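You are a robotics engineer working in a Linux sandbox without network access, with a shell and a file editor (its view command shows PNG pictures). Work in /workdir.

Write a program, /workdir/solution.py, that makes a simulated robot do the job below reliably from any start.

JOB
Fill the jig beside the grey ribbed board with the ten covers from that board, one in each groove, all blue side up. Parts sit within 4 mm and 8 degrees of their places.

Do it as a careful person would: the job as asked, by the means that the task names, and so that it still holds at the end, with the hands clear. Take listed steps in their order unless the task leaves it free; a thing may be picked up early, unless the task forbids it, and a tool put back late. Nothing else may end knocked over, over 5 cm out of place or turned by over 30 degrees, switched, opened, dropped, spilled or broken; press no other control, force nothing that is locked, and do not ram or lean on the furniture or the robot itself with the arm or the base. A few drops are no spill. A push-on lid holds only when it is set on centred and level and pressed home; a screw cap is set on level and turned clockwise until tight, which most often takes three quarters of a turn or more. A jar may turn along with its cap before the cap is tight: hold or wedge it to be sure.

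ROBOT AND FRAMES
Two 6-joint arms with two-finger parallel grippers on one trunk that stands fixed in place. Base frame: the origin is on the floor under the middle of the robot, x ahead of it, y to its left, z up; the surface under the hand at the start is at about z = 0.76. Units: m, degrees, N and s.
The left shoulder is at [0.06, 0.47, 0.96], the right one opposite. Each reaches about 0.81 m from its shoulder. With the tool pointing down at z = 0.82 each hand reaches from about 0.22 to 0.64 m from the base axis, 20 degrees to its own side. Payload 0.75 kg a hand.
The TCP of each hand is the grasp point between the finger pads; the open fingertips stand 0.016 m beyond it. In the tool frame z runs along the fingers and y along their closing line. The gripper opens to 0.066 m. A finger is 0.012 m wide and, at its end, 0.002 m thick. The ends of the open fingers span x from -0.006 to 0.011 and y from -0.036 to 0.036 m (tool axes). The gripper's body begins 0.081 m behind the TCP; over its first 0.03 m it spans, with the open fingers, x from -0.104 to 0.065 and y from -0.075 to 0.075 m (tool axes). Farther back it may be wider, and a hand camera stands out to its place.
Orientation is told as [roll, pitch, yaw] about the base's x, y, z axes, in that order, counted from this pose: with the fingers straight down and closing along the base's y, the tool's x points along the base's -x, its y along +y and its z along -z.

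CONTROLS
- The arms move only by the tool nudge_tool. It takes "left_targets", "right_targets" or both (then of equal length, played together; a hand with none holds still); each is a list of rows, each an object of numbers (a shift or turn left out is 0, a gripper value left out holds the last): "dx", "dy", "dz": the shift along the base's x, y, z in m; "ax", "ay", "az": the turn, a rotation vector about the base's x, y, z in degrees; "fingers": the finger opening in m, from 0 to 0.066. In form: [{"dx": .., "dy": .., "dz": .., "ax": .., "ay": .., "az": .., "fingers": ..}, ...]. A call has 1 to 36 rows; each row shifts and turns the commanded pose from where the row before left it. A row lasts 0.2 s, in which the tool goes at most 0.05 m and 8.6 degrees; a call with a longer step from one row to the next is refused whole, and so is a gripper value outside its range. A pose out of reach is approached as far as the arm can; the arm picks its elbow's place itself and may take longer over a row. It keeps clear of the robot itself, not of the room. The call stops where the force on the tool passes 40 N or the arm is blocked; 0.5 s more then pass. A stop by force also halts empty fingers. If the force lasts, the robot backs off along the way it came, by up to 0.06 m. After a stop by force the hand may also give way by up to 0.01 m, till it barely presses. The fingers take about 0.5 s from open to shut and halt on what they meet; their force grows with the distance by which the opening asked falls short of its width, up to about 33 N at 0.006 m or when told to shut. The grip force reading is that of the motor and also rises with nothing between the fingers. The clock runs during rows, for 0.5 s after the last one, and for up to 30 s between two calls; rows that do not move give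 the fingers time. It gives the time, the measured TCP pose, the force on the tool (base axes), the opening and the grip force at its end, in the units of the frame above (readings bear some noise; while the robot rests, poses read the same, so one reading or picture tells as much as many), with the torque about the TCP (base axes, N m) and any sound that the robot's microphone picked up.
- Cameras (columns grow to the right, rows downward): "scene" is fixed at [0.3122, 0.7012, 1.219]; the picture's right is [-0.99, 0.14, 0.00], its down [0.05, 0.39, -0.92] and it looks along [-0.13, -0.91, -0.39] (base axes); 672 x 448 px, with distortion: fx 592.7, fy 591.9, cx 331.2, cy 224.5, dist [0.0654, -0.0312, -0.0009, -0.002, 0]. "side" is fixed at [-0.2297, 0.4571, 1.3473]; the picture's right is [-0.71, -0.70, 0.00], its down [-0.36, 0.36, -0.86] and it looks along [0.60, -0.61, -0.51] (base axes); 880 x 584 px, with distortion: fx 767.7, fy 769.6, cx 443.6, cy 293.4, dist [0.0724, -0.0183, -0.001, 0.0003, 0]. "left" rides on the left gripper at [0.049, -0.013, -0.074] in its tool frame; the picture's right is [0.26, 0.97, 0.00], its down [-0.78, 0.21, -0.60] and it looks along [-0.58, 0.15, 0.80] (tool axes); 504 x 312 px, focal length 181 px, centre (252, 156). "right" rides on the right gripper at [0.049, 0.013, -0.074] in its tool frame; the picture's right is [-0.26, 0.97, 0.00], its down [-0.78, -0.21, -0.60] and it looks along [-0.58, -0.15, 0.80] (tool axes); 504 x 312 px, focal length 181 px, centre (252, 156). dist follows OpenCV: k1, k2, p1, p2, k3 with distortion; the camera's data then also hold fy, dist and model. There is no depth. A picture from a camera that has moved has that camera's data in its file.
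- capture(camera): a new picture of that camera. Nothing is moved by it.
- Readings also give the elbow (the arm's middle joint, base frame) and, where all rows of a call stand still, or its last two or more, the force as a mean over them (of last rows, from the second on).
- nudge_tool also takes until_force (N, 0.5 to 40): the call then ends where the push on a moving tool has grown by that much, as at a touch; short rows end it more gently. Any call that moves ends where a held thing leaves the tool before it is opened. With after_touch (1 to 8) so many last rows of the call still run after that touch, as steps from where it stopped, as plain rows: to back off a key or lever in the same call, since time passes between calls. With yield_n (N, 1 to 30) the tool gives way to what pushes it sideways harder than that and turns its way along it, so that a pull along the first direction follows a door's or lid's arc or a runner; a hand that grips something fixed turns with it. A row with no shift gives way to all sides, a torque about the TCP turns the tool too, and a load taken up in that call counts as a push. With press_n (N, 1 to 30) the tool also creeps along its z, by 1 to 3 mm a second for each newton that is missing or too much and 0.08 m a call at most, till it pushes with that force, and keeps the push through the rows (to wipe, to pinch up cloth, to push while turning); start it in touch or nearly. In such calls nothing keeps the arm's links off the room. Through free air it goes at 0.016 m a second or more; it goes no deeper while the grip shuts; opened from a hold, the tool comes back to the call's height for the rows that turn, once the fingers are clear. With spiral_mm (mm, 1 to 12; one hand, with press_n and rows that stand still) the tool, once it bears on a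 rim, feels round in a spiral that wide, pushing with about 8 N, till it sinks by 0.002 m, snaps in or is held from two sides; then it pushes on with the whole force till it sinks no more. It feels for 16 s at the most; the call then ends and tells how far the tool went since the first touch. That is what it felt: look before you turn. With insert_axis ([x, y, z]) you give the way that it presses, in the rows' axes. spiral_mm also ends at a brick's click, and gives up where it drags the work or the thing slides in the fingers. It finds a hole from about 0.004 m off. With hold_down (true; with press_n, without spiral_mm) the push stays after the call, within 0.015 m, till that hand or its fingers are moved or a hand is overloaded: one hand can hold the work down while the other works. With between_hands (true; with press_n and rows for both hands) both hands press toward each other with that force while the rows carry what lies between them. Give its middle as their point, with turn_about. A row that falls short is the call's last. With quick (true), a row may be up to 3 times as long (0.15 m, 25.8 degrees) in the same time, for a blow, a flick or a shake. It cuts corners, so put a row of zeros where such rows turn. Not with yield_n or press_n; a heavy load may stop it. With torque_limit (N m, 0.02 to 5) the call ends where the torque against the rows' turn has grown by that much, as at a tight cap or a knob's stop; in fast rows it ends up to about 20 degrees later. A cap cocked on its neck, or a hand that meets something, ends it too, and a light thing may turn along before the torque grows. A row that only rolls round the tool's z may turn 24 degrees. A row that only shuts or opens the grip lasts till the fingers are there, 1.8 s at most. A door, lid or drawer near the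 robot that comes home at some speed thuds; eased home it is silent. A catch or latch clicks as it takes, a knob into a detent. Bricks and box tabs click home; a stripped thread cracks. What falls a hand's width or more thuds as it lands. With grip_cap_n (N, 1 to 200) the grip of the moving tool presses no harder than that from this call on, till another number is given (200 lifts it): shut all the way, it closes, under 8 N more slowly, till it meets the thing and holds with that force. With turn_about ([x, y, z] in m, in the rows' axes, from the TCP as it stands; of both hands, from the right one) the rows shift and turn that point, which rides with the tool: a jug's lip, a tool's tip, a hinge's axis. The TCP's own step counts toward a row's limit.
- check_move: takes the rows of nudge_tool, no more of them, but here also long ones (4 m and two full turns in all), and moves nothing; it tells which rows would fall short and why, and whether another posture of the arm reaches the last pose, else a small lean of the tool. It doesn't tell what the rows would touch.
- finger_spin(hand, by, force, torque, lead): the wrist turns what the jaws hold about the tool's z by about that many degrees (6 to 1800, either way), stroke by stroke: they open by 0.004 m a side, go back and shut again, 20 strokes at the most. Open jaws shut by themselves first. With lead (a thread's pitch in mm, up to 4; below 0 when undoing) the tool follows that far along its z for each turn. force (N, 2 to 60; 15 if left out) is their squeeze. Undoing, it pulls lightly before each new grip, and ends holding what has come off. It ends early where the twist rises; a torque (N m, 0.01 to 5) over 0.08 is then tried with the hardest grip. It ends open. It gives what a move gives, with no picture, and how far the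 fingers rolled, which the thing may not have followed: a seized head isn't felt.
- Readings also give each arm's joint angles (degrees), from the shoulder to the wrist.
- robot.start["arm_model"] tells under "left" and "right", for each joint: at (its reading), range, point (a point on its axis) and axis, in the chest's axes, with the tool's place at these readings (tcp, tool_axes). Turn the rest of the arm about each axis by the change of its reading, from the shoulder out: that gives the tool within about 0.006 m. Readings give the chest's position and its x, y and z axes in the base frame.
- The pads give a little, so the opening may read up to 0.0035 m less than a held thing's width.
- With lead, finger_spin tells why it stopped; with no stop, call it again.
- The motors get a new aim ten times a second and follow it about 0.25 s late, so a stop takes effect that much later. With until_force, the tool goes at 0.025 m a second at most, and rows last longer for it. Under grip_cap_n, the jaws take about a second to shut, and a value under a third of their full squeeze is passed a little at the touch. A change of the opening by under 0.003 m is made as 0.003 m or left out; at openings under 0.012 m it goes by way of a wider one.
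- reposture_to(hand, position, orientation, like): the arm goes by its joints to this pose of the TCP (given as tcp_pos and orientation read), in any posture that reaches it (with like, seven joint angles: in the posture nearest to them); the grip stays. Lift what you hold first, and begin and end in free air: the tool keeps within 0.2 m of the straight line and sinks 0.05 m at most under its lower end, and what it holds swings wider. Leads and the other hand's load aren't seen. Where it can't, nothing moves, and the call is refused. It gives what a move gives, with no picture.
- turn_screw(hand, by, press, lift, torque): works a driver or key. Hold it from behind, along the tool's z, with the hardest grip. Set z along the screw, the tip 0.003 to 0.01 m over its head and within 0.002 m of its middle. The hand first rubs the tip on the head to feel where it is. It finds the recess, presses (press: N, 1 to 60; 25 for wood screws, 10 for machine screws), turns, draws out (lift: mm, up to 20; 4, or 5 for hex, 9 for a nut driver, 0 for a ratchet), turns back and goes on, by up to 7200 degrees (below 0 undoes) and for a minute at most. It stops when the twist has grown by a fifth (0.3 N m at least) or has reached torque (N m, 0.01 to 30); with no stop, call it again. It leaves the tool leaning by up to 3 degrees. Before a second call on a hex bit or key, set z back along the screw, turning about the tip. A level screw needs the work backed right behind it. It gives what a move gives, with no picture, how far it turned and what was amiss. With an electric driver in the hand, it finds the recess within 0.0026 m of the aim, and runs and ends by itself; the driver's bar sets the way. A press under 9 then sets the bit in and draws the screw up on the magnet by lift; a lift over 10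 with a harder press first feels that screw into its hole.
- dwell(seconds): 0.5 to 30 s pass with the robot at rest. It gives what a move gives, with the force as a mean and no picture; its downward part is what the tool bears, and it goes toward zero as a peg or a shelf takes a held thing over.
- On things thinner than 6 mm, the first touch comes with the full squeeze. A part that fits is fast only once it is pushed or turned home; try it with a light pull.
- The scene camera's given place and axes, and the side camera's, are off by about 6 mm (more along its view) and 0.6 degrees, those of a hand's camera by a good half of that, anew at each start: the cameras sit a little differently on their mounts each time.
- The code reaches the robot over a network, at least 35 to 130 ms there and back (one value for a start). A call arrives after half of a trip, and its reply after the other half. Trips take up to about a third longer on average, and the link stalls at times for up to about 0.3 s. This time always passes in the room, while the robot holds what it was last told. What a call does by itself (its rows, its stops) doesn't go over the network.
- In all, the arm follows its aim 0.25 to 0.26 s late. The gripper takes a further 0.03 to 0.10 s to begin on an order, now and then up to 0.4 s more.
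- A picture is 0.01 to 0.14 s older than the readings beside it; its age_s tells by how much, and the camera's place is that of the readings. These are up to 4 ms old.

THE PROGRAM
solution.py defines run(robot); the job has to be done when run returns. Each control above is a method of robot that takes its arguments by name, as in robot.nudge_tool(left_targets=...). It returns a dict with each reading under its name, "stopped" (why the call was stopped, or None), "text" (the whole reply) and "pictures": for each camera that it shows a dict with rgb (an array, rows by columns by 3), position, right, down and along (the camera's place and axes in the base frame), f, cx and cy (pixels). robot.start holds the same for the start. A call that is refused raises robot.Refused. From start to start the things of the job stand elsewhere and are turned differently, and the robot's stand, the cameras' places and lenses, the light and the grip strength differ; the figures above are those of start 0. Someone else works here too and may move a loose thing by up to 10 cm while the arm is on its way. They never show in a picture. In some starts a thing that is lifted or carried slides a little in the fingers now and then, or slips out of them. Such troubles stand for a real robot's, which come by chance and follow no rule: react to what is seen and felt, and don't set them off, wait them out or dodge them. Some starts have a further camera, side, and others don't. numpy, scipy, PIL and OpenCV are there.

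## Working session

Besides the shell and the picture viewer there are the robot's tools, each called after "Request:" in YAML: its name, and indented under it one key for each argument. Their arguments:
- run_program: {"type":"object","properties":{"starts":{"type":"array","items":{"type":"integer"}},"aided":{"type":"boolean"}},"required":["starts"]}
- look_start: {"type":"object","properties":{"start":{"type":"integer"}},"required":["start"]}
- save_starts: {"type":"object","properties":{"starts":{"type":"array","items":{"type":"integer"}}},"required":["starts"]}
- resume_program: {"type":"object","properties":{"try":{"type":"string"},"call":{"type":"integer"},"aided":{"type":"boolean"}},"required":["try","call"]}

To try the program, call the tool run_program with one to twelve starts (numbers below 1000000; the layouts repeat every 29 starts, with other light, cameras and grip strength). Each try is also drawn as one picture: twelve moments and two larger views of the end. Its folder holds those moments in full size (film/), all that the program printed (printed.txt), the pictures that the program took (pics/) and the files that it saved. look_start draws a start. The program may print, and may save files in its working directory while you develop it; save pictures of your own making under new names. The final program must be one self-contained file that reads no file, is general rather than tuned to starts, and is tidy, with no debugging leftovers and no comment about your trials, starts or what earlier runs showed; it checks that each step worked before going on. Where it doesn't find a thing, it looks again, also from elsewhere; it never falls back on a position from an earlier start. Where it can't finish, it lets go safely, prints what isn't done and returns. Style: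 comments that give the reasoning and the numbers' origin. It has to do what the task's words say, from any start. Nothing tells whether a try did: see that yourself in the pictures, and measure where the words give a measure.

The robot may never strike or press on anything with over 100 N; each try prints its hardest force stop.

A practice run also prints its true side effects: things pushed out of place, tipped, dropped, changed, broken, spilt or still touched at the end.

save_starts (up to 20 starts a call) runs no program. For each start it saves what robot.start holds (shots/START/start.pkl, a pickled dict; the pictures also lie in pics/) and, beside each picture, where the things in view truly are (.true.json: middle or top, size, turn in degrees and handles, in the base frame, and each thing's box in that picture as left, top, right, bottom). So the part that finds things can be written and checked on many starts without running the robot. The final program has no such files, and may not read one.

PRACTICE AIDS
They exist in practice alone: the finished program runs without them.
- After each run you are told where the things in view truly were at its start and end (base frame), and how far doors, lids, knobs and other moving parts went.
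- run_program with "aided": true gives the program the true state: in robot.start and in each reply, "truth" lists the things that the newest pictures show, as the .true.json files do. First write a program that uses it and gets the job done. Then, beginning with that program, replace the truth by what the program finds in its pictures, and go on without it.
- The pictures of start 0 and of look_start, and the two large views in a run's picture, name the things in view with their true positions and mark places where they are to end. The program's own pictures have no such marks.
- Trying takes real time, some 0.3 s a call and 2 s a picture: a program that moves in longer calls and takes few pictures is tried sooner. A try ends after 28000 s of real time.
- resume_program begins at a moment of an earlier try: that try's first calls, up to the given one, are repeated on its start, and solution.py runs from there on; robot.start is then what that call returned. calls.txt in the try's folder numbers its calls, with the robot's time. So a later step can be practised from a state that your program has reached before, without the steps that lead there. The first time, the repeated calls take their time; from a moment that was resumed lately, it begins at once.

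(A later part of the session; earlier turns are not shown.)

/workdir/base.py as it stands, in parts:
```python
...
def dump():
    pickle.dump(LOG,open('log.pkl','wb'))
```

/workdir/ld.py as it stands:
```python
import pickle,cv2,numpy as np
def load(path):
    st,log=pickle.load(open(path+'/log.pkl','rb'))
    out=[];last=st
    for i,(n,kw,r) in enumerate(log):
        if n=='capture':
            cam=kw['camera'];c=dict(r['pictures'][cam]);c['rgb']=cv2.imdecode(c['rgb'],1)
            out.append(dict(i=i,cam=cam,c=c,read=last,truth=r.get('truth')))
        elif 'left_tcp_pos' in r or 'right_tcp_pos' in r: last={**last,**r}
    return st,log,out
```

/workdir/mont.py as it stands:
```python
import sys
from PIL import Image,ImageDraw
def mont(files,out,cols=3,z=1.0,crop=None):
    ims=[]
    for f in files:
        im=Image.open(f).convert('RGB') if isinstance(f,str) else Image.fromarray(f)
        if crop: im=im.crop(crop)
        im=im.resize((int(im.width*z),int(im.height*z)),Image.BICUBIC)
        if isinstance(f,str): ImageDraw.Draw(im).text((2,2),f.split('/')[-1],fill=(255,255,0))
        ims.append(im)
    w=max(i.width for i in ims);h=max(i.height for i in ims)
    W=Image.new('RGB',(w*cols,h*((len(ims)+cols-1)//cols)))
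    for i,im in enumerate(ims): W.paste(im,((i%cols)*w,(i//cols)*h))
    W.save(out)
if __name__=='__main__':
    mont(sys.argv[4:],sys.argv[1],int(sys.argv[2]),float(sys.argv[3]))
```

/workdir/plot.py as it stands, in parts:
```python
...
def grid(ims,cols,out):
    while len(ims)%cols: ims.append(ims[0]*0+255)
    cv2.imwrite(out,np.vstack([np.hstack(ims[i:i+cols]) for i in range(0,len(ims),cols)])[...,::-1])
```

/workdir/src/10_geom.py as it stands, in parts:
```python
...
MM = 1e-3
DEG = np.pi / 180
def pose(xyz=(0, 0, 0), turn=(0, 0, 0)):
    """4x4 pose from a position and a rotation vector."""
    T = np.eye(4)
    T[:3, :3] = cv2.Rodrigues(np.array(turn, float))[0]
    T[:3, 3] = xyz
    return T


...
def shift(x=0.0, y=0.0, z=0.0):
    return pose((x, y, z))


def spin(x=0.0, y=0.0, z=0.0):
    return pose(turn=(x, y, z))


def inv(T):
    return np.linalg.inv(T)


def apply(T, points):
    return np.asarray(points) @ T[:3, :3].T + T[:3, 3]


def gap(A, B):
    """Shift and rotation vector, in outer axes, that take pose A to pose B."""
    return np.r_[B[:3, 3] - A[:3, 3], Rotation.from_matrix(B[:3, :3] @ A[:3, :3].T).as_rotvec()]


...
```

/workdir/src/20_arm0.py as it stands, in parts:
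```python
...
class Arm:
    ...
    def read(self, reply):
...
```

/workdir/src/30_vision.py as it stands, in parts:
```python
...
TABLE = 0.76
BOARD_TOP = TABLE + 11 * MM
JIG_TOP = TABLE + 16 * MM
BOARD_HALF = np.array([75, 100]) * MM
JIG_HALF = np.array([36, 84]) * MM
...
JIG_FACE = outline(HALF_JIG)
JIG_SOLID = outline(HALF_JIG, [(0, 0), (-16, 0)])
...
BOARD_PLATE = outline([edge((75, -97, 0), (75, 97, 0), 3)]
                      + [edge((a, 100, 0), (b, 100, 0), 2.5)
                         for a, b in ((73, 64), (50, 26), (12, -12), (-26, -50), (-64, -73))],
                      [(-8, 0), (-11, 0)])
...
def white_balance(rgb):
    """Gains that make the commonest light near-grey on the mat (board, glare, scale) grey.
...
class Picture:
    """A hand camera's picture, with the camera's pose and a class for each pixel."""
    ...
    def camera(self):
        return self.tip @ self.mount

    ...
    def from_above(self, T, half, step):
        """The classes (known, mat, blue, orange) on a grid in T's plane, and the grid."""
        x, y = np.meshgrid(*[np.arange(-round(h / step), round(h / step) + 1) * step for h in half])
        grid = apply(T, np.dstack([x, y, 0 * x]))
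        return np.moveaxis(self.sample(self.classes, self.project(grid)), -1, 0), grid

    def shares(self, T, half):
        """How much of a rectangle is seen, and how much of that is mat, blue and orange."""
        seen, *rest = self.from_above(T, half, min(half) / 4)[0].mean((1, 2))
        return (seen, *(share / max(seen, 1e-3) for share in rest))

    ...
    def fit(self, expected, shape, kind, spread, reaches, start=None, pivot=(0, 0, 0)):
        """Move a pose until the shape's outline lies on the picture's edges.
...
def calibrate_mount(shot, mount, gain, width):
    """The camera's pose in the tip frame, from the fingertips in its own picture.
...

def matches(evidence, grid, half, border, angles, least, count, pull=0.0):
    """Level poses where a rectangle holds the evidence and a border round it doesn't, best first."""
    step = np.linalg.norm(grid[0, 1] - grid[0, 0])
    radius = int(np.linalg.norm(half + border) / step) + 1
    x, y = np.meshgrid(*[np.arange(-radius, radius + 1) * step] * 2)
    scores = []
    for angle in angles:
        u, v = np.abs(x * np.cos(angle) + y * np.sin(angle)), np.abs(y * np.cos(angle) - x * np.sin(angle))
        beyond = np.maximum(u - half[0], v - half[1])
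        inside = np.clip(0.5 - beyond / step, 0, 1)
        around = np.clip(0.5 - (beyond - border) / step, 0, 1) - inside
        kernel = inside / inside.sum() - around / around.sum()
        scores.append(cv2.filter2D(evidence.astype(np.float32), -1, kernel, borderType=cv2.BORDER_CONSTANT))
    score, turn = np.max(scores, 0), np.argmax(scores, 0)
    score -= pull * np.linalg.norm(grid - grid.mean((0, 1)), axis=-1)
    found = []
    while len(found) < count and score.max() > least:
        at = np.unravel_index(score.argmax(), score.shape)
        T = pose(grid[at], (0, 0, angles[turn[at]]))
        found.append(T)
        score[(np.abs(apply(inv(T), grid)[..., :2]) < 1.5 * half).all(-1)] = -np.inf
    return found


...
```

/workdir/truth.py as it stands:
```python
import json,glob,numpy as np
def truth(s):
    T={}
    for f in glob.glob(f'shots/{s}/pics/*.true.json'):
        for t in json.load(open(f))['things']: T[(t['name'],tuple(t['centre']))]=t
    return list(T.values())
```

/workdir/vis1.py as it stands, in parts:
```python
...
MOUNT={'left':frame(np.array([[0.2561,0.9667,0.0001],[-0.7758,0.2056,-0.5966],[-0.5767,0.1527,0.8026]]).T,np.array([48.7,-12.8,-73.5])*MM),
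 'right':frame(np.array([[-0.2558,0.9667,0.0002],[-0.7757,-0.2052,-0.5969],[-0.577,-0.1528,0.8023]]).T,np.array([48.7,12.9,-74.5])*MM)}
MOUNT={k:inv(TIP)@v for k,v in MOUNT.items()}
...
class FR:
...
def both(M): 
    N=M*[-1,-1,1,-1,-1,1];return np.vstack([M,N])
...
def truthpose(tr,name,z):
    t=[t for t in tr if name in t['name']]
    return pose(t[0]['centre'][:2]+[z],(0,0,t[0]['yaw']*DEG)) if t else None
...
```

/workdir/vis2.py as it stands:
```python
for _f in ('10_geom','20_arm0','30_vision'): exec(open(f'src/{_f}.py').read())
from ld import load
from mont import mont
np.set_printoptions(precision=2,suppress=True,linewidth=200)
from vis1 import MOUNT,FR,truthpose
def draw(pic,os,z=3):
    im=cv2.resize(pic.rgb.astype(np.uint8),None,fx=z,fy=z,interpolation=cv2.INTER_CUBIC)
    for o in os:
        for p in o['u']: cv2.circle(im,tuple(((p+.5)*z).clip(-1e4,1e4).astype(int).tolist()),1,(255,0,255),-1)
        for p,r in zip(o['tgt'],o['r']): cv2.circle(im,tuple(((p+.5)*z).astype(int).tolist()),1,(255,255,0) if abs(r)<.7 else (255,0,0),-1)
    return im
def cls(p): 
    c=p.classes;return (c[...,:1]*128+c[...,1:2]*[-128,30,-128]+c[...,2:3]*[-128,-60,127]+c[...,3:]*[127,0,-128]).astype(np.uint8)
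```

View /workdir/v/m.png

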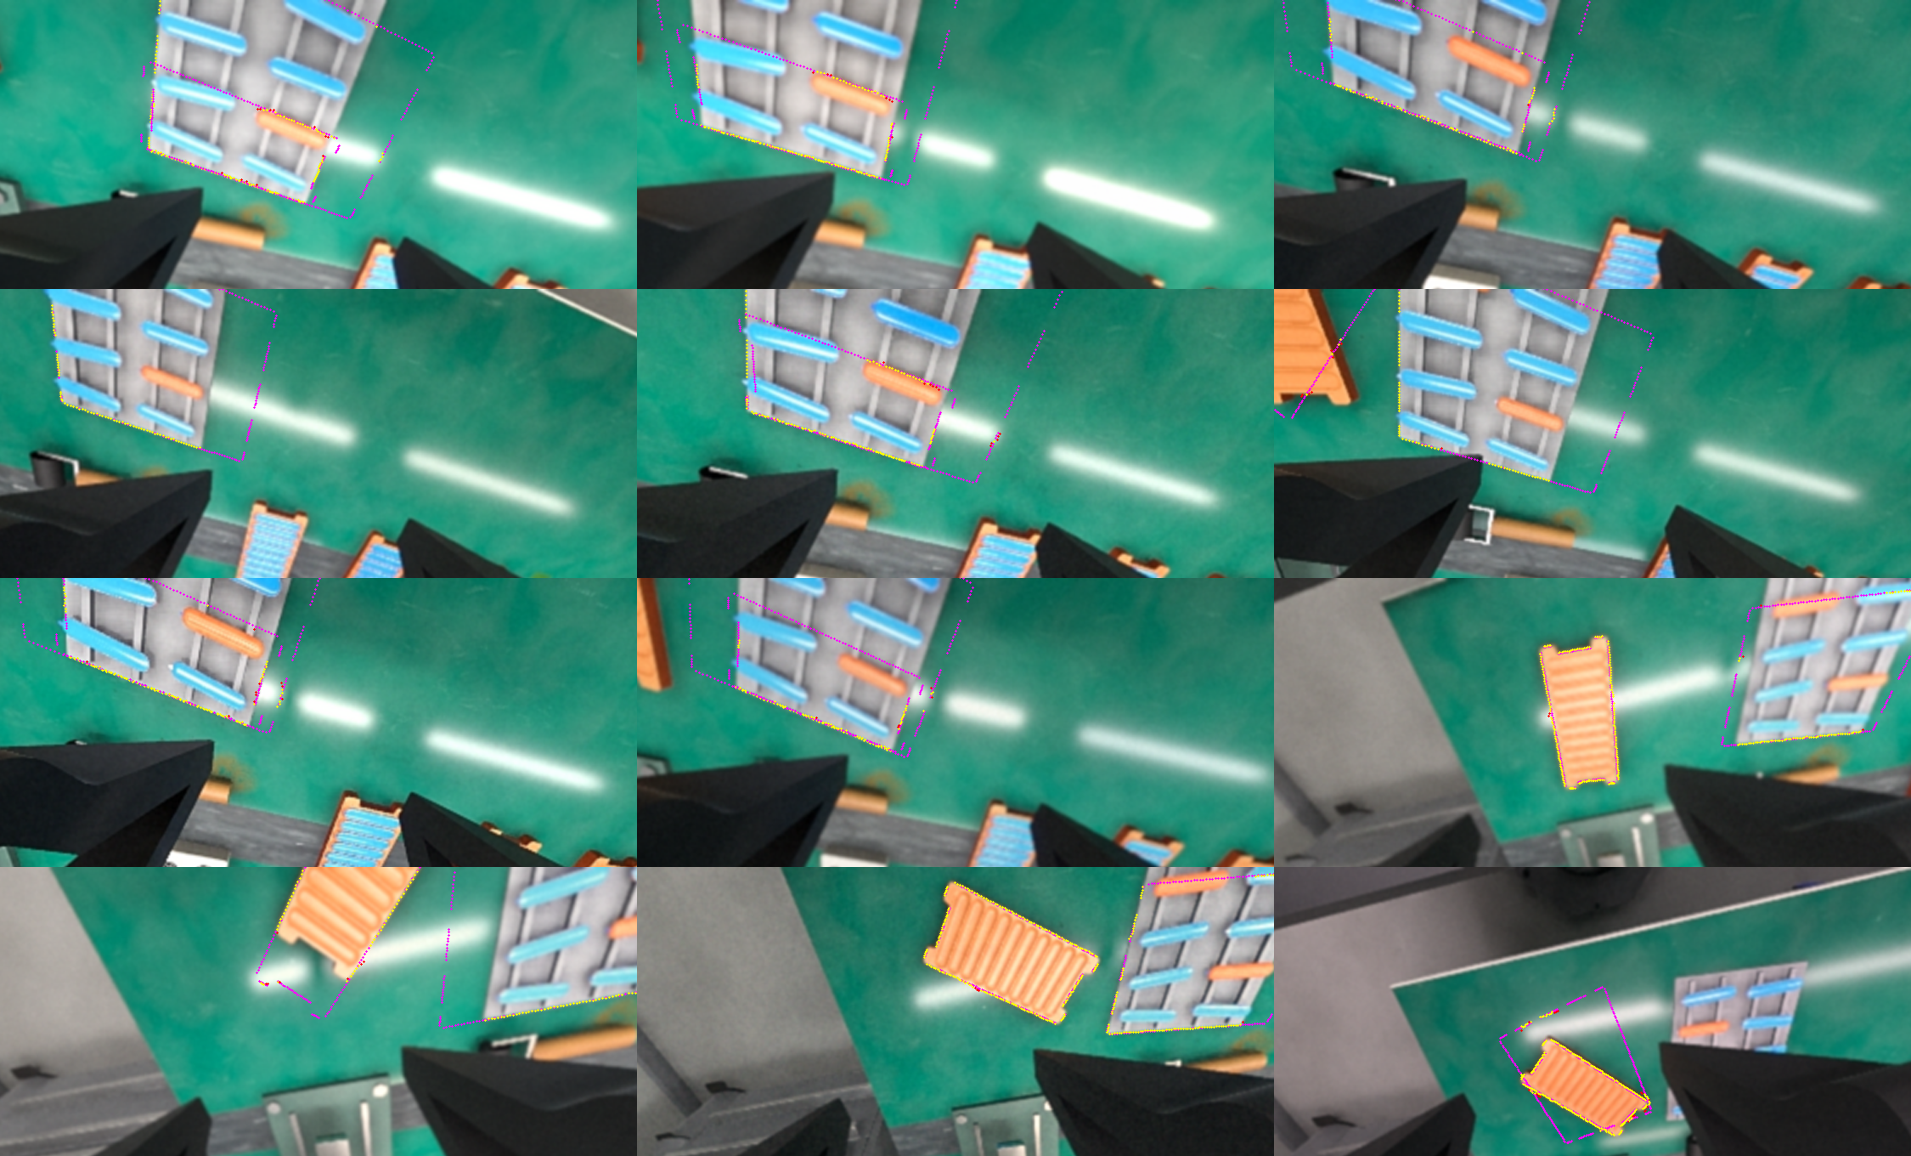

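```bash
cd /workdir && python3 - <<'E'
s=open('src/30_vision.py').read()
a=s.index('def matches(')
s=s[:a]+'''def matches(inside, around, grid, half, border, angles, least, count):
    """Level poses, best first, where a rectangle and the border round it gather most evidence."""
    step = np.linalg.norm(grid[0, 1] - grid[0, 0])
    radius = int(np.linalg.norm(half + border) / step) + 1
    x, y = np.meshgrid(*[np.arange(-radius, radius + 1) * step] * 2)
    scores = []
    for angle in angles:
        u, v = x * np.cos(angle) + y * np.sin(angle), y * np.cos(angle) - x * np.sin(angle)
        beyond = np.maximum(np.abs(u) - half[0], np.abs(v) - half[1])
        body = np.clip(0.5 - beyond / step, 0, 1)
        ring = np.clip(0.5 - (beyond - border) / step, 0, 1) - body
        scores.append(sum(cv2.filter2D(evidence, -1, kernel / kernel.sum(), borderType=cv2.BORDER_CONSTANT)
                          for evidence, kernel in ((inside, body), (around, ring))))
    scores, found = np.array(scores), []
    while len(found) < count and scores.max() > least:
        turn, *at = np.unravel_index(scores.argmax(), scores.shape)
        T = pose(grid[tuple(at)], (0, 0, angles[turn]))
        found.append(T)
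        near = (np.abs(apply(inv(T), grid)[..., :2]) < 1.5 * half).all(-1)
        alike = np.abs(np.sin(angles - angles[turn])) < 0.7
        scores[alike[:, None, None] & near] = -np.inf
    return found


def like_pose(T, reference):
    """T or T turned by half a turn, whichever points more like the reference; all parts allow both."""
    return T if T[:3, 0] @ reference[:3, 0] >= 0 else T @ spin(z=np.pi)


def find_boards(picture, around, radius, spread):
    """Boards near a pose, as (pose, outline points that fit)."""
    plane = shift(*around[:2, 3], TABLE + 4 * MM)
    (known, mat, _, orange), grid = picture.from_above(plane, np.full(2, radius + 0.13), 3 * MM)
    found = []
    for T in matches(known - 4 * mat - orange, mat - 0.4 * (known - mat - orange), grid,
                     BOARD_HALF, 15 * MM, np.arange(0, 180, 3) * DEG, 0.3, 4):
        T = shift(z=BOARD_TOP - plane[2, 3]) @ like_pose(T, around)
        T, fitting, in_view = picture.fit(T, BOARD_PLATE, "board", spread, (9, 5, 3, 2, 2),
                                          pivot=apply(inv(T), picture.tip[:3, 3]))
        _, mat, _, orange = picture.shares(T @ shift(z=-8 * MM), BOARD_HALF - 5 * MM)
        if fitting > max(0.55 * in_view, 40) and mat < 0.06 and orange < 0.3:
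            found.append((T, fitting))
    return found


def find_jigs(picture, around, radius, spread):
    """Jigs near a pose, as (pose, outline points that fit)."""
    plane = shift(*around[:2, 3], JIG_TOP - 4 * MM)
    (known, mat, blue, orange), grid = picture.from_above(plane, np.full(2, radius + 0.11), 2.5 * MM)
    grey = known - mat - blue - orange
    found = []
    for T in matches(orange + 0.7 * blue - 3 * mat - 0.6 * grey, 0.7 * mat - orange, grid,
                     JIG_HALF, 12 * MM, np.arange(0, 180, 3) * DEG, 0.35, 5):
        T = shift(z=JIG_TOP - plane[2, 3]) @ like_pose(T, around)
        pivot = apply(inv(T), picture.tip[:3, 3])
        rough = picture.fit(T, JIG_SOLID, "jig solid", spread, (12, 7, 4, 2), pivot=pivot)[0]
        T, fitting, in_view = picture.fit(T, JIG_FACE, "jig face", spread, (3, 2, 2), rough, pivot)
        _, mat, blue, orange = picture.shares(T, JIG_HALF - [2 * MM, 9 * MM])
        if fitting > max(0.65 * in_view, 50) and mat < 0.08 and blue + orange > 0.5:
            found.append((T, fitting))
    return found
'''
open('src/30_vision.py','w').write(s)
E
cat > b6.py <<'E'
from vis2 import *
from truth import truth
import pickle,time
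WIDE=[20*MM,20*MM,6*MM,3*DEG,3*DEG,6*DEG];NAR=[20*MM,20*MM,1.5*MM,1*DEG,1*DEG,6*DEG]
class TArm(Arm):
    tilt=np.eye(4);lift=0
    def true(s): T=s.tilt@s.tip;T[:3,3]=s.tip[:3,3]+[0,0,s.lift];return T
def level(arm,pic,T,z):
    R=spin(*np.cross(T[:3,2],[0,0,1]));p=pic.tip[:3,3];C=shift(*p)@R@shift(*-p);dz=z-(C@T)[2,3];C=shift(z=dz)@C
    arm.tilt=R@arm.tilt;arm.lift+=dz;pic.tip=C@pic.tip;return C@T,np.r_[gap(np.eye(4),R)[3:5]/DEG,dz/MM]
OUT=[]
if __name__=='__main__':
  for s in (0,3,15,24,27,30):
    st,log,P=load(f'runs/009_start{s}');B=truthpose(st['truth'],'ribbed',.771);J=truthpose(st['truth'],'jig',.776)
    for side in ('left','right'):
        g=white_balance(st['pictures'][side]['rgb']);M,_=calibrate_mount(st['pictures'][side],MOUNT[side],g,0.066);arm=TArm(FR(st),side);print(s,side,g);sp=WIDE
        for p in P:
            if p['cam']!=side: continue
            arm.read(p['read']);pic=Picture(p['c'],arm.true(),M,g,arm.width);line=f"  {p['i']} z{arm.tip[2,3]:.2f}"
            near=min((('B',B,find_boards,BOARD_TOP),('J',J,find_jigs,JIG_TOP)),key=lambda x:np.linalg.norm(x[1][:2,3]-arm.tip[:2,3]))
            nm,T0,f,z=near;F=f(pic,T0,.1,sp);line+=f' {nm} {[n for T,n in F]}'
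            if F:
                T,n=max(F,key=lambda x:x[1]);T,d=level(arm,pic,T,z);sp=NAR;e=gap(T0,T)
                line+=f' d {d} lift {arm.lift/MM:.1f} tilt {gap(np.eye(4),arm.tilt)[3:5]/DEG} err {e[:2]/MM} {e[5]/DEG:.1f}'
                if nm=='B': OUT.append((s,side,p['c'],pic.tip,M,g,arm.width,T,T0,p['truth']))
            print(line)
  pickle.dump(OUT,open('b6.pkl','wb'))
E
python3 b6.py
```

```text
0 left [1.08 1.   1.  ]
  4 z0.97 B [153] d [-1.5  -0.26 -0.5 ] lift -0.5 tilt [-1.5  -0.26] err [3.13 8.42] 2.7
  6 z0.82 B [136] d [-0.42 -0.17 -0.17] lift -0.7 tilt [-1.93 -0.43] err [4.26 8.17] 2.4
  8 z0.81 B [74] d [ 0.07 -0.32  0.13] lift -0.5 tilt [-1.86 -0.75] err [2.2  0.48] 2.6
  15 z0.82 B [66, 44] d [-0.03  0.38  0.02] lift -0.5 tilt [-1.89 -0.37] err [-0.41  3.63] 2.6
  17 z0.82 B [65, 54] d [ 0.14  0.19 -0.1 ] lift -0.6 tilt [-1.75 -0.18] err [1.59 9.53] 2.4
  20 z0.81 B [121] d [-0.12 -0.    0.39] lift -0.2 tilt [-1.87 -0.18] err [1.23 7.25] 2.4
  23 z0.90 B [77, 84] d [-0.05 -0.03  0.01] lift -0.2 tilt [-1.92 -0.21] err [29.72 26.37] -87.3
0 right [1.09 1.03 1.  ]
  26 z0.97 J [192] d [ 0.72 -0.89 -1.06] lift -1.1 tilt [ 0.72 -0.89] err [ 1.39 -1.82] 1.1
  28 z0.81 B [89] d [0.49 0.24 1.07] lift 0.0 tilt [ 1.21 -0.64] err [ 1.53 -3.46] 0.8
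  30 z0.82 B [81] d [-0.25 -0.01 -0.17] lift -0.2 tilt [ 0.95 -0.65] err [ 1.64 -3.77] 0.8
  38 z0.88 J [186] d [-0.77 -0.25  0.4 ] lift 0.2 tilt [ 0.18 -0.9 ] err [ 1.46 -4.37] 1.0
  40 z0.81 J [107] d [ 0.34  0.26 -0.47] lift -0.2 tilt [ 0.52 -0.64] err [ 1.09 -4.33] 0.8
  42 z0.81 J [135] d [0.15 0.   0.24] lift 0.0 tilt [ 0.68 -0.64] err [ 1.79 -3.08] 0.8
  51 z0.88 J [165] d [ 0.63  0.01 -0.16] lift -0.2 tilt [ 1.31 -0.62] err [ 0.93 -1.82] 1.0
  53 z0.81 J [114] d [-0.46 -0.05 -0.36] lift -0.5 tilt [ 0.85 -0.68] err [ 1.35 -3.63] 0.9
  55 z0.81 J [114] d [ 0.07 -0.26 -0.15] lift -0.7 tilt [ 0.92 -0.93] err [ 2.35 -2.59] 0.7
3 left [1.14 1.09 1.  ]
  4 z0.97 B [169] d [ 1.17  0.55 -0.65] lift -0.6 tilt [1.17 0.55] err [-0.83 -0.53] 0.5
  6 z0.82 B [133] d [ 0.07 -0.93  0.1 ] lift -0.5 tilt [ 1.24 -0.38] err [-0.52 -1.2 ] 0.7
  8 z0.81 B [90] d [ 0.14 -0.24  0.03] lift -0.5 tilt [ 1.38 -0.63] err [ 0.18 -1.47] 0.7
  15 z0.82 B [73, 48] d [-0.16  0.02 -0.64] lift -1.2 tilt [ 1.22 -0.61] err [-0.47 -0.96] 0.6
  17 z0.82 B [71, 58] d [ 0.18 -0.02 -0.05] lift -1.2 tilt [ 1.4  -0.62] err [-0.63 -0.34] 0.7
  20 z0.82 B [126] d [-1.27  0.92 -0.06] lift -1.3 tilt [0.14 0.3 ] err [-0.64 -0.52] 0.7
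  23 z0.90 B [103, 77] d [ 0.91 -0.42  0.61] lift -0.7 tilt [ 1.05 -0.12] err [-1.62 -2.1 ] 0.7
3 right [1.15 1.08 1.  ]
  26 z0.97 J [192] d [-1.45 -0.76 -0.39] lift -0.4 tilt [-1.45 -0.76] err [-3.77  0.54] -0.5
  28 z0.81 B [93] d [ 0.15 -0.4  -0.13] lift -0.5 tilt [-1.31 -1.17] err [-0.57 -0.21] -0.7
  31 z0.88 J [178] d [-0.37  0.59  0.1 ] lift -0.4 tilt [-1.68 -0.58] err [-1.24  0.69] -1.1
  33 z0.81 J [120, 54] d [ 0.06  0.2  -0.26] lift -0.7 tilt [-1.62 -0.39] err [-0.58  2.55] -1.3
  35 z0.81 J [140] d [ 0.01 -0.18 -0.13] lift -0.8 tilt [-1.61 -0.57] err [-1.78 -1.69] -1.4
  44 z0.88 J [169] d [ 0.41  0.   -0.06] lift -0.9 tilt [-1.2  -0.56] err [-0.83  1.74] -1.2
  46 z0.81 J [142] d [-0.18  0.43 -0.09] lift -1.0 tilt [-1.39 -0.14] err [-0.47  2.82] -1.3
  48 z0.81 J [122] d [ 0.01 -0.34  0.  ] lift -1.0 tilt [-1.38 -0.48] err [-1.66 -1.67] -1.6
15 left [1.06 1.04 1.  ]
  4 z0.97 B [157] d [ 1.31 -3.85 -2.63] lift -2.6 tilt [ 1.31 -3.85] err [ 1.36 10.  ] 2.9
  6 z0.82 B [135, 66] d [-0.24  0.54 -0.53] lift -3.2 tilt [ 1.08 -3.31] err [ 1.4  12.83] 4.2
  8 z0.81 B [75] d [ 0.71 -0.02 -0.49] lift -3.7 tilt [ 1.79 -3.33] err [1.77 0.68] 3.4
  15 z0.82 B [63, 43] d [-0.12 -0.31 -0.14] lift -3.8 tilt [ 1.67 -3.63] err [-1.26  3.52] 2.7
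  17 z0.81 B [64, 48, 45] d [-0.47 -0.04 -0.41] lift -4.2 tilt [ 1.21 -3.67] err [-2.42 11.82] 3.5
  20 z0.82 B [125, 64] d [0.03 0.19 0.1 ] lift -4.1 tilt [ 1.24 -3.48] err [-1.89  9.2 ] 3.5
  23 z0.90 B [77, 84] d [0.08 0.12 0.  ] lift -4.1 tilt [ 1.32 -3.36] err [19.93 33.21] -87.0
15 right [1.12 1.06 1.  ]
  26 z0.97 B [83] d [-0.84 -1.23 -1.41] lift -1.4 tilt [-0.84 -1.23] err [-16.74   5.1 ] 4.5
  28 z0.81 B [85] d [-0.35 -0.43 -0.8 ] lift -2.2 tilt [-1.19 -1.66] err [-5.45  4.92] 4.4
  30 z0.81 B [80] d [-0.03 -0.03 -0.47] lift -2.7 tilt [-1.22 -1.69] err [-5.52 -1.27] 4.8
  38 z0.88 J [186] d [-0.2  -0.78  0.8 ] lift -1.9 tilt [-1.42 -2.47] err [-0.12 -0.37] 4.0
  40 z0.81 J [127] d [ 0.13  0.1  -0.29] lift -2.2 tilt [-1.29 -2.37] err [3.8  0.24] 3.9
  42 z0.81 J [117] d [0.27 0.67 0.41] lift -1.7 tilt [-1.02 -1.7 ] err [-4.99 -0.67] 3.7
  51 z0.87 J [189] d [-0.55  1.05  0.18] lift -1.6 tilt [-1.57 -0.64] err [-2.77 -1.29] 4.1
  53 z0.81 J [126] d [ 0.45 -0.39  0.  ] lift -1.6 tilt [-1.12 -1.03] err [3.3  0.03] 4.0
  55 z0.81 J [129] d [0.03 0.25 0.24] lift -1.3 tilt [-1.09 -0.78] err [-5.61 -0.98] 3.5
24 left [1.11 1.06 1.  ]
  4 z0.97 B [192] d [-1.33 -1.28 -1.66] lift -1.7 tilt [-1.33 -1.28] err [1.79 7.63] 3.1
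  6 z0.82 B [132] d [-0.28  0.03  0.78] lift -0.9 tilt [-1.61 -1.25] err [2.61 9.97] 3.1
  8 z0.81 B [101] d [ 0.56 -0.43  0.28] lift -0.6 tilt [-1.05 -1.68] err [3.78 0.65] 3.3
  15 z0.82 B [65, 48] d [-0.28  0.09 -0.09] lift -0.7 tilt [-1.34 -1.59] err [-0.68  2.43] 3.2
  17 z0.82 B [72, 54] d [ 0.15  0.48 -0.57] lift -1.2 tilt [-1.19 -1.11] err [-1.49  9.91] 3.1
  20 z0.82 B [123, 66] d [-0.42 -0.02  0.53] lift -0.7 tilt [-1.61 -1.13] err [-0.59  6.92] 3.2
  23 z0.90 B [112, 86] d [ 0.34 -0.18 -0.27] lift -1.0 tilt [-1.27 -1.31] err [0.79 5.56] 3.2
24 right [1.06 1.04 1.  ]
  26 z0.97 J [192] d [ 0.74  0.61 -2.33] lift -2.3 tilt [0.74 0.61] err [ 2.22 -2.82] -0.9
  28 z0.81 B [94] d [-0.09  0.35  1.51] lift -0.8 tilt [0.65 0.96] err [ 1.11 -0.66] -0.3
  32 z0.87 J [175] d [ 0.89 -0.19  1.11] lift 0.3 tilt [1.54 0.77] err [ 0.62 -0.44] -0.6
  34 z0.81 J [118] d [-0.45 -0.21 -0.45] lift -0.2 tilt [1.09 0.56] err [ 0.71 -0.75] -0.4
  36 z0.81 J [136] d [0.31 0.08 0.18] lift 0.0 tilt [1.4  0.64] err [ 0.43 -0.04] -0.6
  45 z0.88 J [191] d [-0.47 -0.03  0.05] lift 0.1 tilt [0.92 0.61] err [ 1.1  -1.02] -0.7
  47 z0.81 J [140] d [-0.39  0.03 -0.06] lift 0.0 tilt [0.53 0.64] err [ 0.59 -0.97] -0.4
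  49 z0.81 J [117] d [ 0.6  -0.06 -0.64] lift -0.6 tilt [1.12 0.58] err [ 0.9  -0.15] -0.7
27 left [1.03 1.01 1.  ]
  4 z0.97 B [175] d [ 0.62 -1.52 -1.63] lift -1.6 tilt [ 0.62 -1.52] err [-1.    1.91] 0.7
  6 z0.82 B [133, 66] d [ 0.15  0.28 -0.  ] lift -1.6 tilt [ 0.77 -1.24] err [0.34 3.53] 1.4
  8 z0.81 B [75, 65] d [0.4  0.09 0.27] lift -1.4 tilt [ 1.17 -1.16] err [ 0.17 -0.29] 1.2
  15 z0.81 B [69, 45] d [-0.04 -0.28 -0.41] lift -1.8 tilt [ 1.13 -1.43] err [-1.29  1.01] 0.9
  17 z0.82 B [69, 54, 59] d [-0.17 -0.04 -0.2 ] lift -2.0 tilt [ 0.96 -1.47] err [-1.67  4.03] 1.3
  20 z0.82 B [122, 66] d [-0.23 -0.17  0.02] lift -2.0 tilt [ 0.74 -1.64] err [-1.2   2.53] 1.2
  23 z0.90 B [92, 90] d [0.29 0.29 0.27] lift -1.7 tilt [ 1.03 -1.35] err [-1.2   1.38] 0.9
27 right [1.33 1.07 1.  ]
  26 z0.97 J [163] d [-0.83 -2.42 -3.74] lift -3.7 tilt [-0.83 -2.42] err [-4.62  2.07] 0.4
  28 z0.81 B [98] d [ 0.27 -0.41  1.64] lift -2.1 tilt [-0.56 -2.83] err [-0.92 -1.54] -0.0
  32 z0.87 J [188] d [-0.74  0.79  0.58] lift -1.5 tilt [-1.3  -2.04] err [-1.34  0.53] 0.5
  34 z0.81 J [121] d [-0.23  0.09 -0.05] lift -1.6 tilt [-1.53 -1.95] err [-1.13 -1.46] -0.3
  38 z0.87 J [170] d [-0.38 -0.18  0.55] lift -1.0 tilt [-1.91 -2.13] err [-2.13 -2.14] 0.6
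  40 z0.81 J [134] d [ 0.55 -0.01  0.04] lift -1.0 tilt [-1.36 -2.14] err [-1.1  -2.23] -0.2
30 left [1.02 1.02 1.  ]
  4 z0.97 B [130] d [  1.03   1.5  -14.83] lift -14.8 tilt [1.03 1.5 ] err [ -5.44 -14.94] 3.5
  6 z0.82 B [113] d [-0.9  -1.67  2.05] lift -12.8 tilt [ 0.13 -0.17] err [-3.05 -8.89] 3.6
30 right [1.07 1.04 1.  ]
  9 z0.97 J [158] d [ 0.22  3.14 -0.86] lift -0.9 tilt [0.22 3.14] err [-9.08  3.14] 0.7
  11 z0.81 B []
  13 z0.81 B [83] d [-0.53  0.13 -2.51] lift -3.4 tilt [-0.31  3.27] err [-4.02  0.2 ] -0.0
  20 z0.82 B []
  23 z0.88 J [177] d [ 0.45 -2.96  2.43] lift -0.9 tilt [0.14 0.3 ] err [0.85 0.07] 0.6
  25 z0.81 J [124] d [-0.19 -0.01 -0.43] lift -1.4 tilt [-0.05  0.29] err [1.6  0.91] 0.4
  27 z0.81 J [129] d [ 0.68 -0.01  0.06] lift -1.3 tilt [0.63 0.28] err [-1.19  0.22] 0.9
  36 z0.88 J [185] d [-0.09  1.16  0.34] lift -1.0 tilt [0.54 1.43] err [-1.55  0.66] 0.6
  38 z0.81 J [130] d [-0.14 -0.42 -0.36] lift -1.3 tilt [0.4  1.01] err [0.53 1.12] 0.5
  40 z0.81 J [128] d [ 0.33 -0.06  0.22] lift -1.1 tilt [0.73 0.96] err [-1.24  0.94] 0.6
```

```bash
cd /workdir && cat > b7.py <<'E'
from b6 import *
ims=[]
for s,idx in ((30,(4,6,9,11)),(0,(8,23))):
    st,log,P=load(f'runs/009_start{s}');B=truthpose(st['truth'],'ribbed',.771);J=truthpose(st['truth'],'jig',.776)
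    for p in P:
        if p['i'] not in idx: continue
        side=p['cam'];g=white_balance(st['pictures'][side]['rgb']);M,_=calibrate_mount(st['pictures'][side],MOUNT[side],g,0.066);arm=TArm(FR(st),side)
        arm.read(p['read']);pic=Picture(p['c'],arm.true(),M,g,arm.width);D=[];f0=pic.fit
        def spy(*a,**k):
            o=f0(*a,**k);D.append(dict(pic.debug,k=a[2],n=o[1],v=o[2],T=o[0]));return o
        pic.fit=spy
        find_boards(pic,B,.1,WIDE);find_jigs(pic,J,.1,WIDE)
        d=[max([d for d in D if d['k']==k],key=lambda d:d['n'],default=None) for k in('board','jig face')];d=[x for x in d if x]
        print(s,p['i'],[(x['n'],x['v'],round(x['grow'],2),x['T'][2,3].round(4),x['T'][:2,2]/DEG) for x in d])
        ims.append(draw(pic,d,2.5)[:500,100:1100])
mont(ims,'v/m.png',2,.95)
E
python3 b7.py
```

```text
30 4 [(130, 151, np.float64(0.11), np.float64(0.7909), array([-1.5 ,  1.03])), (45, 48, np.float64(0.0), np.float64(0.7914), array([-1.67,  1.94]))]
30 6 [(133, 168, np.float64(0.04), np.float64(0.7767), array([-0.54,  4.49])), (186, 186, np.float64(0.17), np.float64(0.7989), array([-0.87,  4.16]))]
30 9 [(141, 162, np.float64(0.03), np.float64(0.7743), array([-1.08, -0.18])), (158, 157, np.float64(0.11), np.float64(0.7827), array([-3.14,  0.22]))]
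30 11 [(89, 132, np.float64(0.02), np.float64(0.7734), array([-0.54, -0.05]))]
0 8 [(73, 90, np.float64(-0.0), np.float64(0.7716), array([ 1.07, -1.46])), (92, 92, np.float64(0.01), np.float64(0.7702), array([ 0.69, -1.37]))]
0 23 [(85, 125, np.float64(-0.0), np.float64(0.7715), array([ 0.89, -1.29])), (184, 184, np.float64(0.05), np.float64(0.7714), array([ 0.59, -1.29]))]
```

View /workdir/v/m.png

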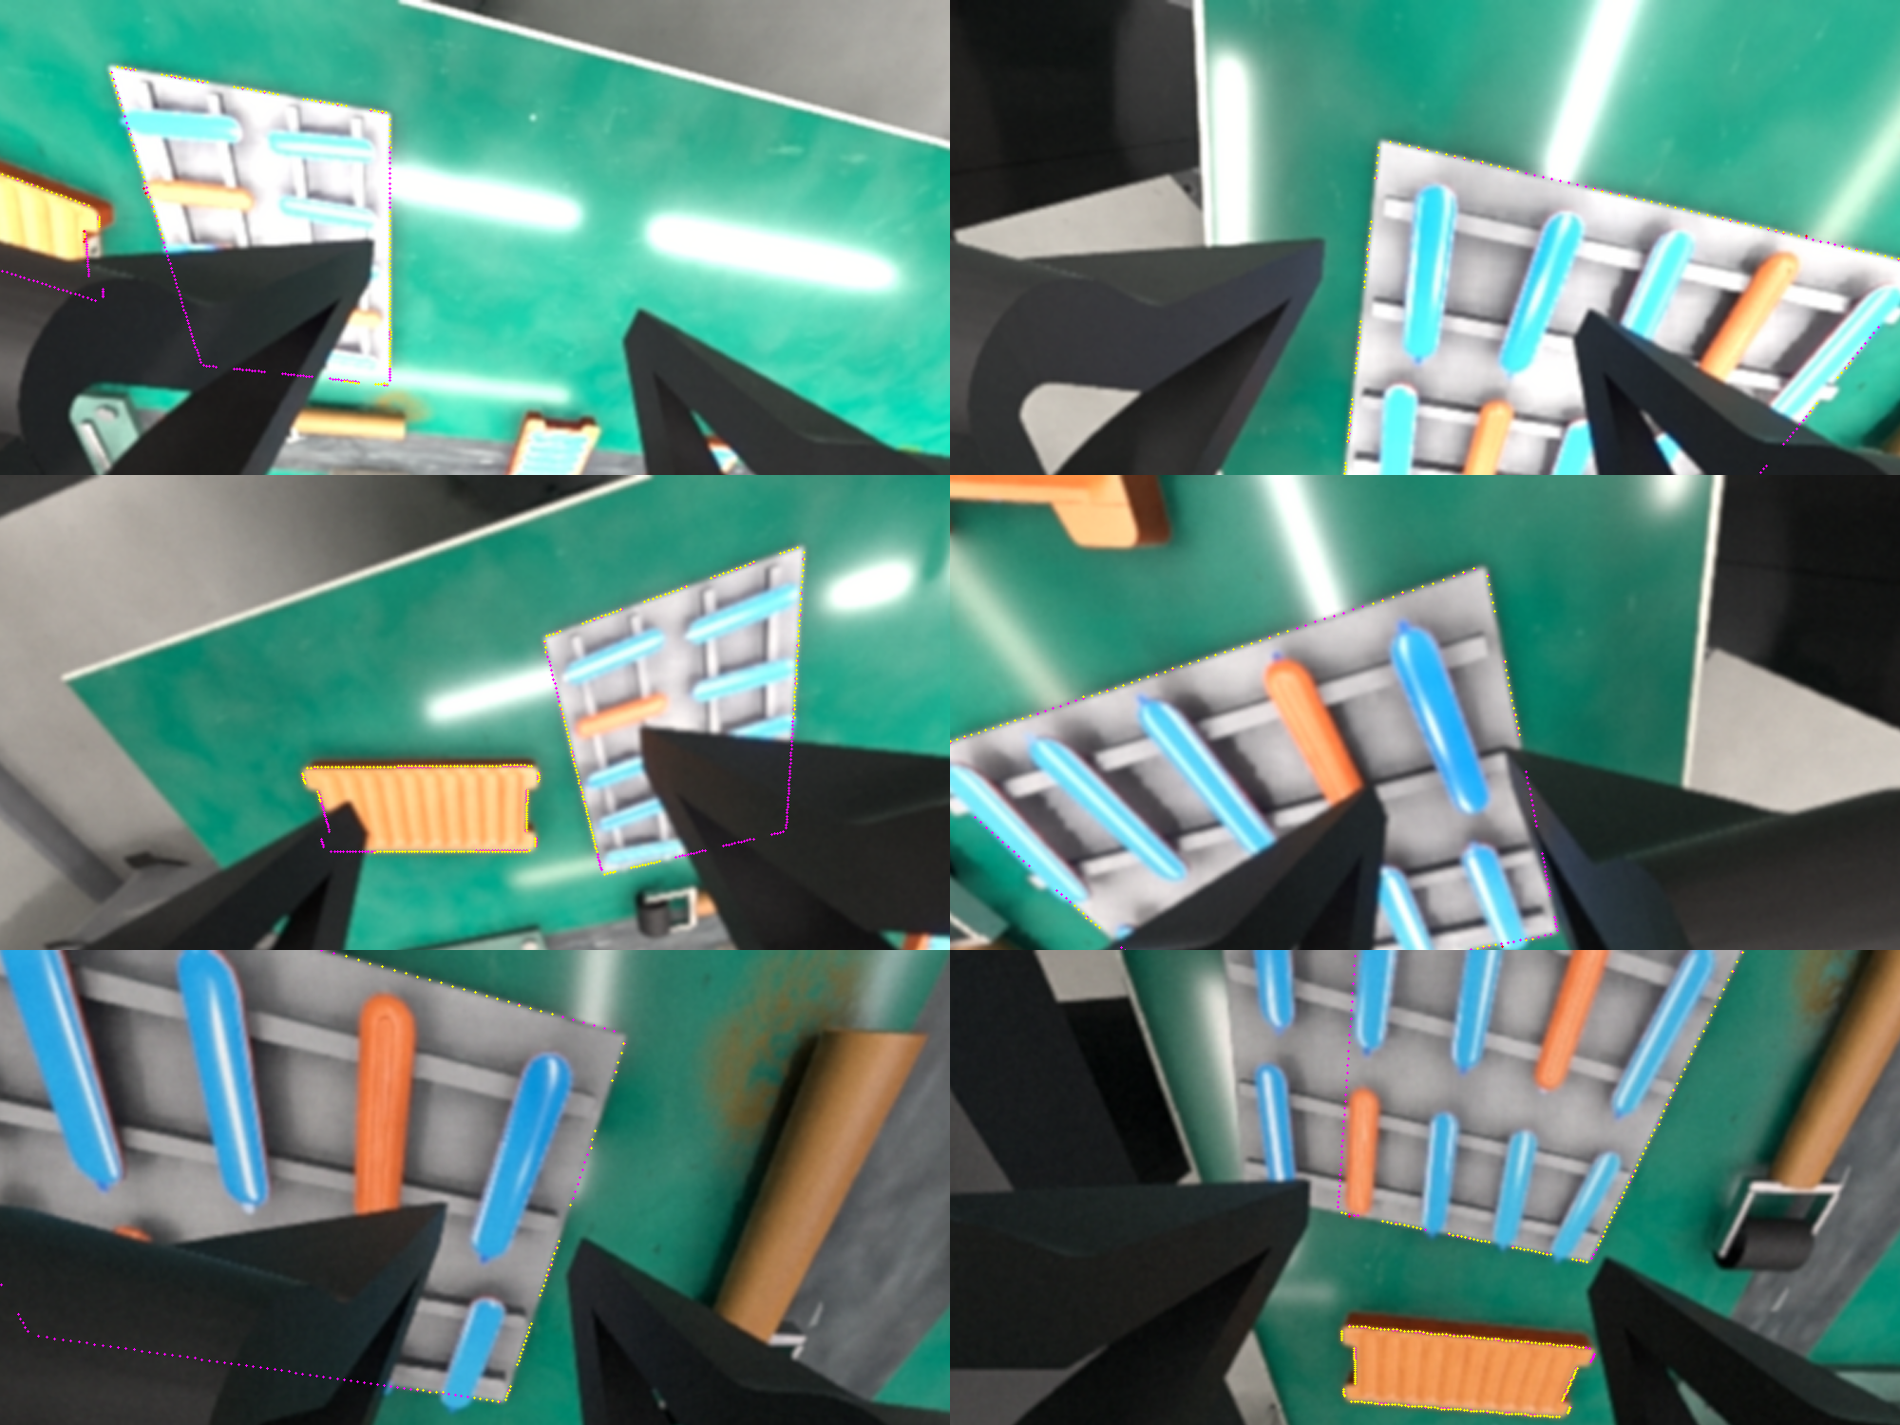

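```bash
cd /workdir && python3 -c "
from truth import *
import pickle,collections
from scipy.spatial.transform import Rotation as R
C=collections.defaultdict(list)
for s in range(60):
    T=truth(s)
    for t in T:
        if t['name'] in('ribbed board','grooved jig number eight','moulded cover'): C[(t['name'],tuple(t['size']),tuple(t['foot_top_z']))].append(s)
    st=pickle.load(open(f'shots/{s}/start.pkl','rb'))
    for c in('left','right'):
        p=st['pictures'][c];C[(c,p['f'],p['cx'],p['cy'],tuple(p.keys()),p['rgb'].shape)].append(s)
for k,v in C.items(): print(k,sorted(set(v)) if len(set(v))<50 else len(set(v)))
for s in (0,1,2,11,30):
    T=truth(s);b=[t for t in T if t['name']=='ribbed board'][0];a=np.radians(b['yaw'])
    print(s,sorted((int(round(1e3*((t['centre'][0]-b['centre'][0])*np.cos(a)+(t['centre'][1]-b['centre'][1])*np.sin(a)))),int(round(1e3*(-(t['centre'][0]-b['centre'][0])*np.sin(a)+(t['centre'][1]-b['centre'][1])*np.cos(a)))),t['yaw']-b['yaw']) for t in T if t['name']=='moulded cover'))
"
```

```text
('grooved jig number eight', (0.072, 0.168, 0.016), (0.76, 0.776)) 60
('moulded cover', (0.062, 0.013, 0.005), (0.771, 0.776)) 60
('ribbed board', (0.15, 0.2, 0.011), (0.76, 0.771)) 60
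('left', 180.8, 252.0, 156.0, ('position', 'right', 'down', 'along', 'f', 'cx', 'cy', 'age_s', 'rgb'), (312, 504, 3)) 60
('right', 180.8, 252.0, 156.0, ('position', 'right', 'down', 'along', 'f', 'cx', 'cy', 'age_s', 'rgb'), (312, 504, 3)) 60
0 [(-40, -1, 2.0), (-39, 38, -1.0), (-37, -78, 4.0), (-37, -39, -2.0), (-36, 77, -6.0), (38, -78, 5.0), (39, -39, 1.0), (39, 38, 7.0), (40, 0, 5.0), (40, 77, -5.0)]
1 [(-39, 1, 1.0), (-39, 40, -1.0), (-38, -38, -3.0), (-37, -77, 3.0), (-36, 79, -7.0), (37, -78, 4.0), (39, -39, 1.0), (40, 0, 5.0), (40, 39, 6.0), (41, 78, -5.0)]
2 [(-40, 39, -1.0), (-39, 0, 2.0), (-38, 78, -6.0), (-37, -78, 4.0), (-37, -39, -2.0), (38, -78, 5.0), (38, -38, 2.0), (39, 0, 5.0), (39, 40, 7.0), (39, 78, -5.0)]
11 [(-39, 0, 2.0), (-39, 40, -1.0), (-38, -39, -2.0), (-37, -78, 4.0), (-37, 78, -6.0), (38, -78, 5.0), (39, -39, 1.0), (40, 1, 5.0), (40, 39, 7.0), (41, 79, -5.0)]
30 [(-39, 1, 1.0), (-39, 40, -1.0), (-38, -38, -3.0), (-37, -77, 3.0), (-36, 79, -7.0), (37, -78, 4.0), (39, -39, 1.0), (40, 0, 5.0), (40, 39, 6.0), (41, 78, -5.0)]
```

```bash
cd /workdir && cat > b8.py <<'E'
from b6 import *
for s in (30,):
    st,log,P=load(f'runs/009_start{s}');B=truthpose(st['truth'],'ribbed',.771);J=truthpose(st['truth'],'jig',.776)
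    for p in [dict(i=0,cam='left',c=st['pictures']['left'],read=st)]+P[:2]:
        side=p['cam'];g=white_balance(st['pictures'][side]['rgb']);M,_=calibrate_mount(st['pictures'][side],MOUNT[side],g,0.066);arm=TArm(FR(st),side)
        arm.read(p['read']);pic=Picture(p['c'],arm.true(),M,g,arm.width)
        print(p['i'],arm.tip[:3,3],arm.q/DEG,p['c']['position'],pic.camera[:3,3],p['c'].get('age_s'),p['read']['t'],p['read']['left_wrist_force'])
        for f,T0 in ((find_boards,B),(find_jigs,J)):
            for T,n in f(pic,T0,.1,[30*MM]*3+[5*DEG]*3):
                e=gap(arm.tip,T0@inv(T)@arm.tip);print('   ',f.__name__,n,e[:3]/MM,e[3:]/DEG,pic.debug['sd'][2]/MM)
        print([(t['name'],t['centre'],t.get('yaw')) for t in p.get('truth',st['truth']) if 'cover' not in t['name']])
    for n,kw,r in log[:8]: print(n,r.get('t'),r.get('stopped'),r['text'][:100].replace('\n',' '))
E
python3 b8.py
```

```text
0 [0.35 0.03 0.99] [ 56.3   38.83  41.84   0.08 100.12  56.2 ] [0.3  0.02 1.08] [0.3  0.02 1.09] 0.04 0.0 [0.9, -2.5, 0.7]
    find_boards 158 [ 6.09 10.09 -2.63] [ 4.37  0.09 -2.37] 5.63699284094606
    find_jigs 132 [ 15.09   9.37 -11.19] [ 3.34  1.33 -3.18] 6.661257373893408
[('grooved jig number eight', [0.404, -0.209, 0.768], 165.0), ('ribbed board', [0.408, -0.016, 0.765], -87.0), ('hand roller', [0.56, 0.012, 0.772], -90.0), ('roller wheel', [0.56, -0.05, 0.775], None), ('press lever', [0.659, -0.27, 1.078], None)]
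4 [0.3  0.1  0.97] [56.63 17.18 80.85  0.01 81.93 56.5 ] [0.25 0.09 1.06] [0.25 0.09 1.07] 0.038 10.2 [2.1, -4.7, 1.7]
    find_boards 129 [ 11.93  23.08 -20.28] [ 0.19  0.74 -3.52] 9.879885656720035
[('grooved jig number eight', [0.404, -0.209, 0.768], 165.0), ('ribbed board', [0.408, -0.016, 0.765], -87.0), ('hand roller', [0.56, 0.012, 0.772], -90.0)]
6 [0.33 0.02 0.82] [ 59.53  43.03  67.94   0.    69.32 -27.3 ] [0.31 0.06 0.91] [0.31 0.06 0.91] 0.021 16.8 [2.6, -4.4, 1.1]
    find_boards 134 [ 7.22 11.69 -1.63] [ 4.54  0.41 -3.63] 3.6861449074704145
    find_jigs 183 [10.58  5.69 -4.82] [ 4.22  0.79 -4.15] 2.656914262848709
[('grooved jig number eight', [0.404, -0.209, 0.768], 165.0), ('ribbed board', [0.408, -0.016, 0.765], -87.0), ('hand roller', [0.56, 0.012, 0.772], -90.0), ('roller wheel', [0.56, -0.05, 0.775], None)]
reposture_to 0.9 None t: 0.9 left_tcp_pos: [0.3525, 0.0308, 1.0053] left_orientation: [0.7, 0.5, -0.1] left_wrist_force: [
reposture_to 1.8 None t: 1.8 left_tcp_pos: [0.3527, 0.0307, 1.001] left_orientation: [1.0, 0.7, -0.1] left_wrist_force: [-
nudge_tool 5.8 None t: 5.8 left_tcp_pos: [0.3525, 0.0306, 1.0001] left_orientation: [1.1, 0.8, -0.1] left_wrist_force: [
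nudge_tool 10.2 None t: 10.2 left_tcp_pos: [0.3036, 0.1002, 0.9873] left_orientation: [-0.1, -0.1, -0.1] left_wrist_force
capture None None taken
nudge_tool 16.8 None t: 16.8 left_tcp_pos: [0.3275, 0.0151, 0.8315] left_orientation: [-0.1, 0.2, -86.8] left_wrist_force
capture None None taken
nudge_tool 23.5 None t: 23.5 left_tcp_pos: [0.3326, 0.4195, 1.0165] left_orientation: [0.0, -0.4, -0.1] left_wrist_force:
```

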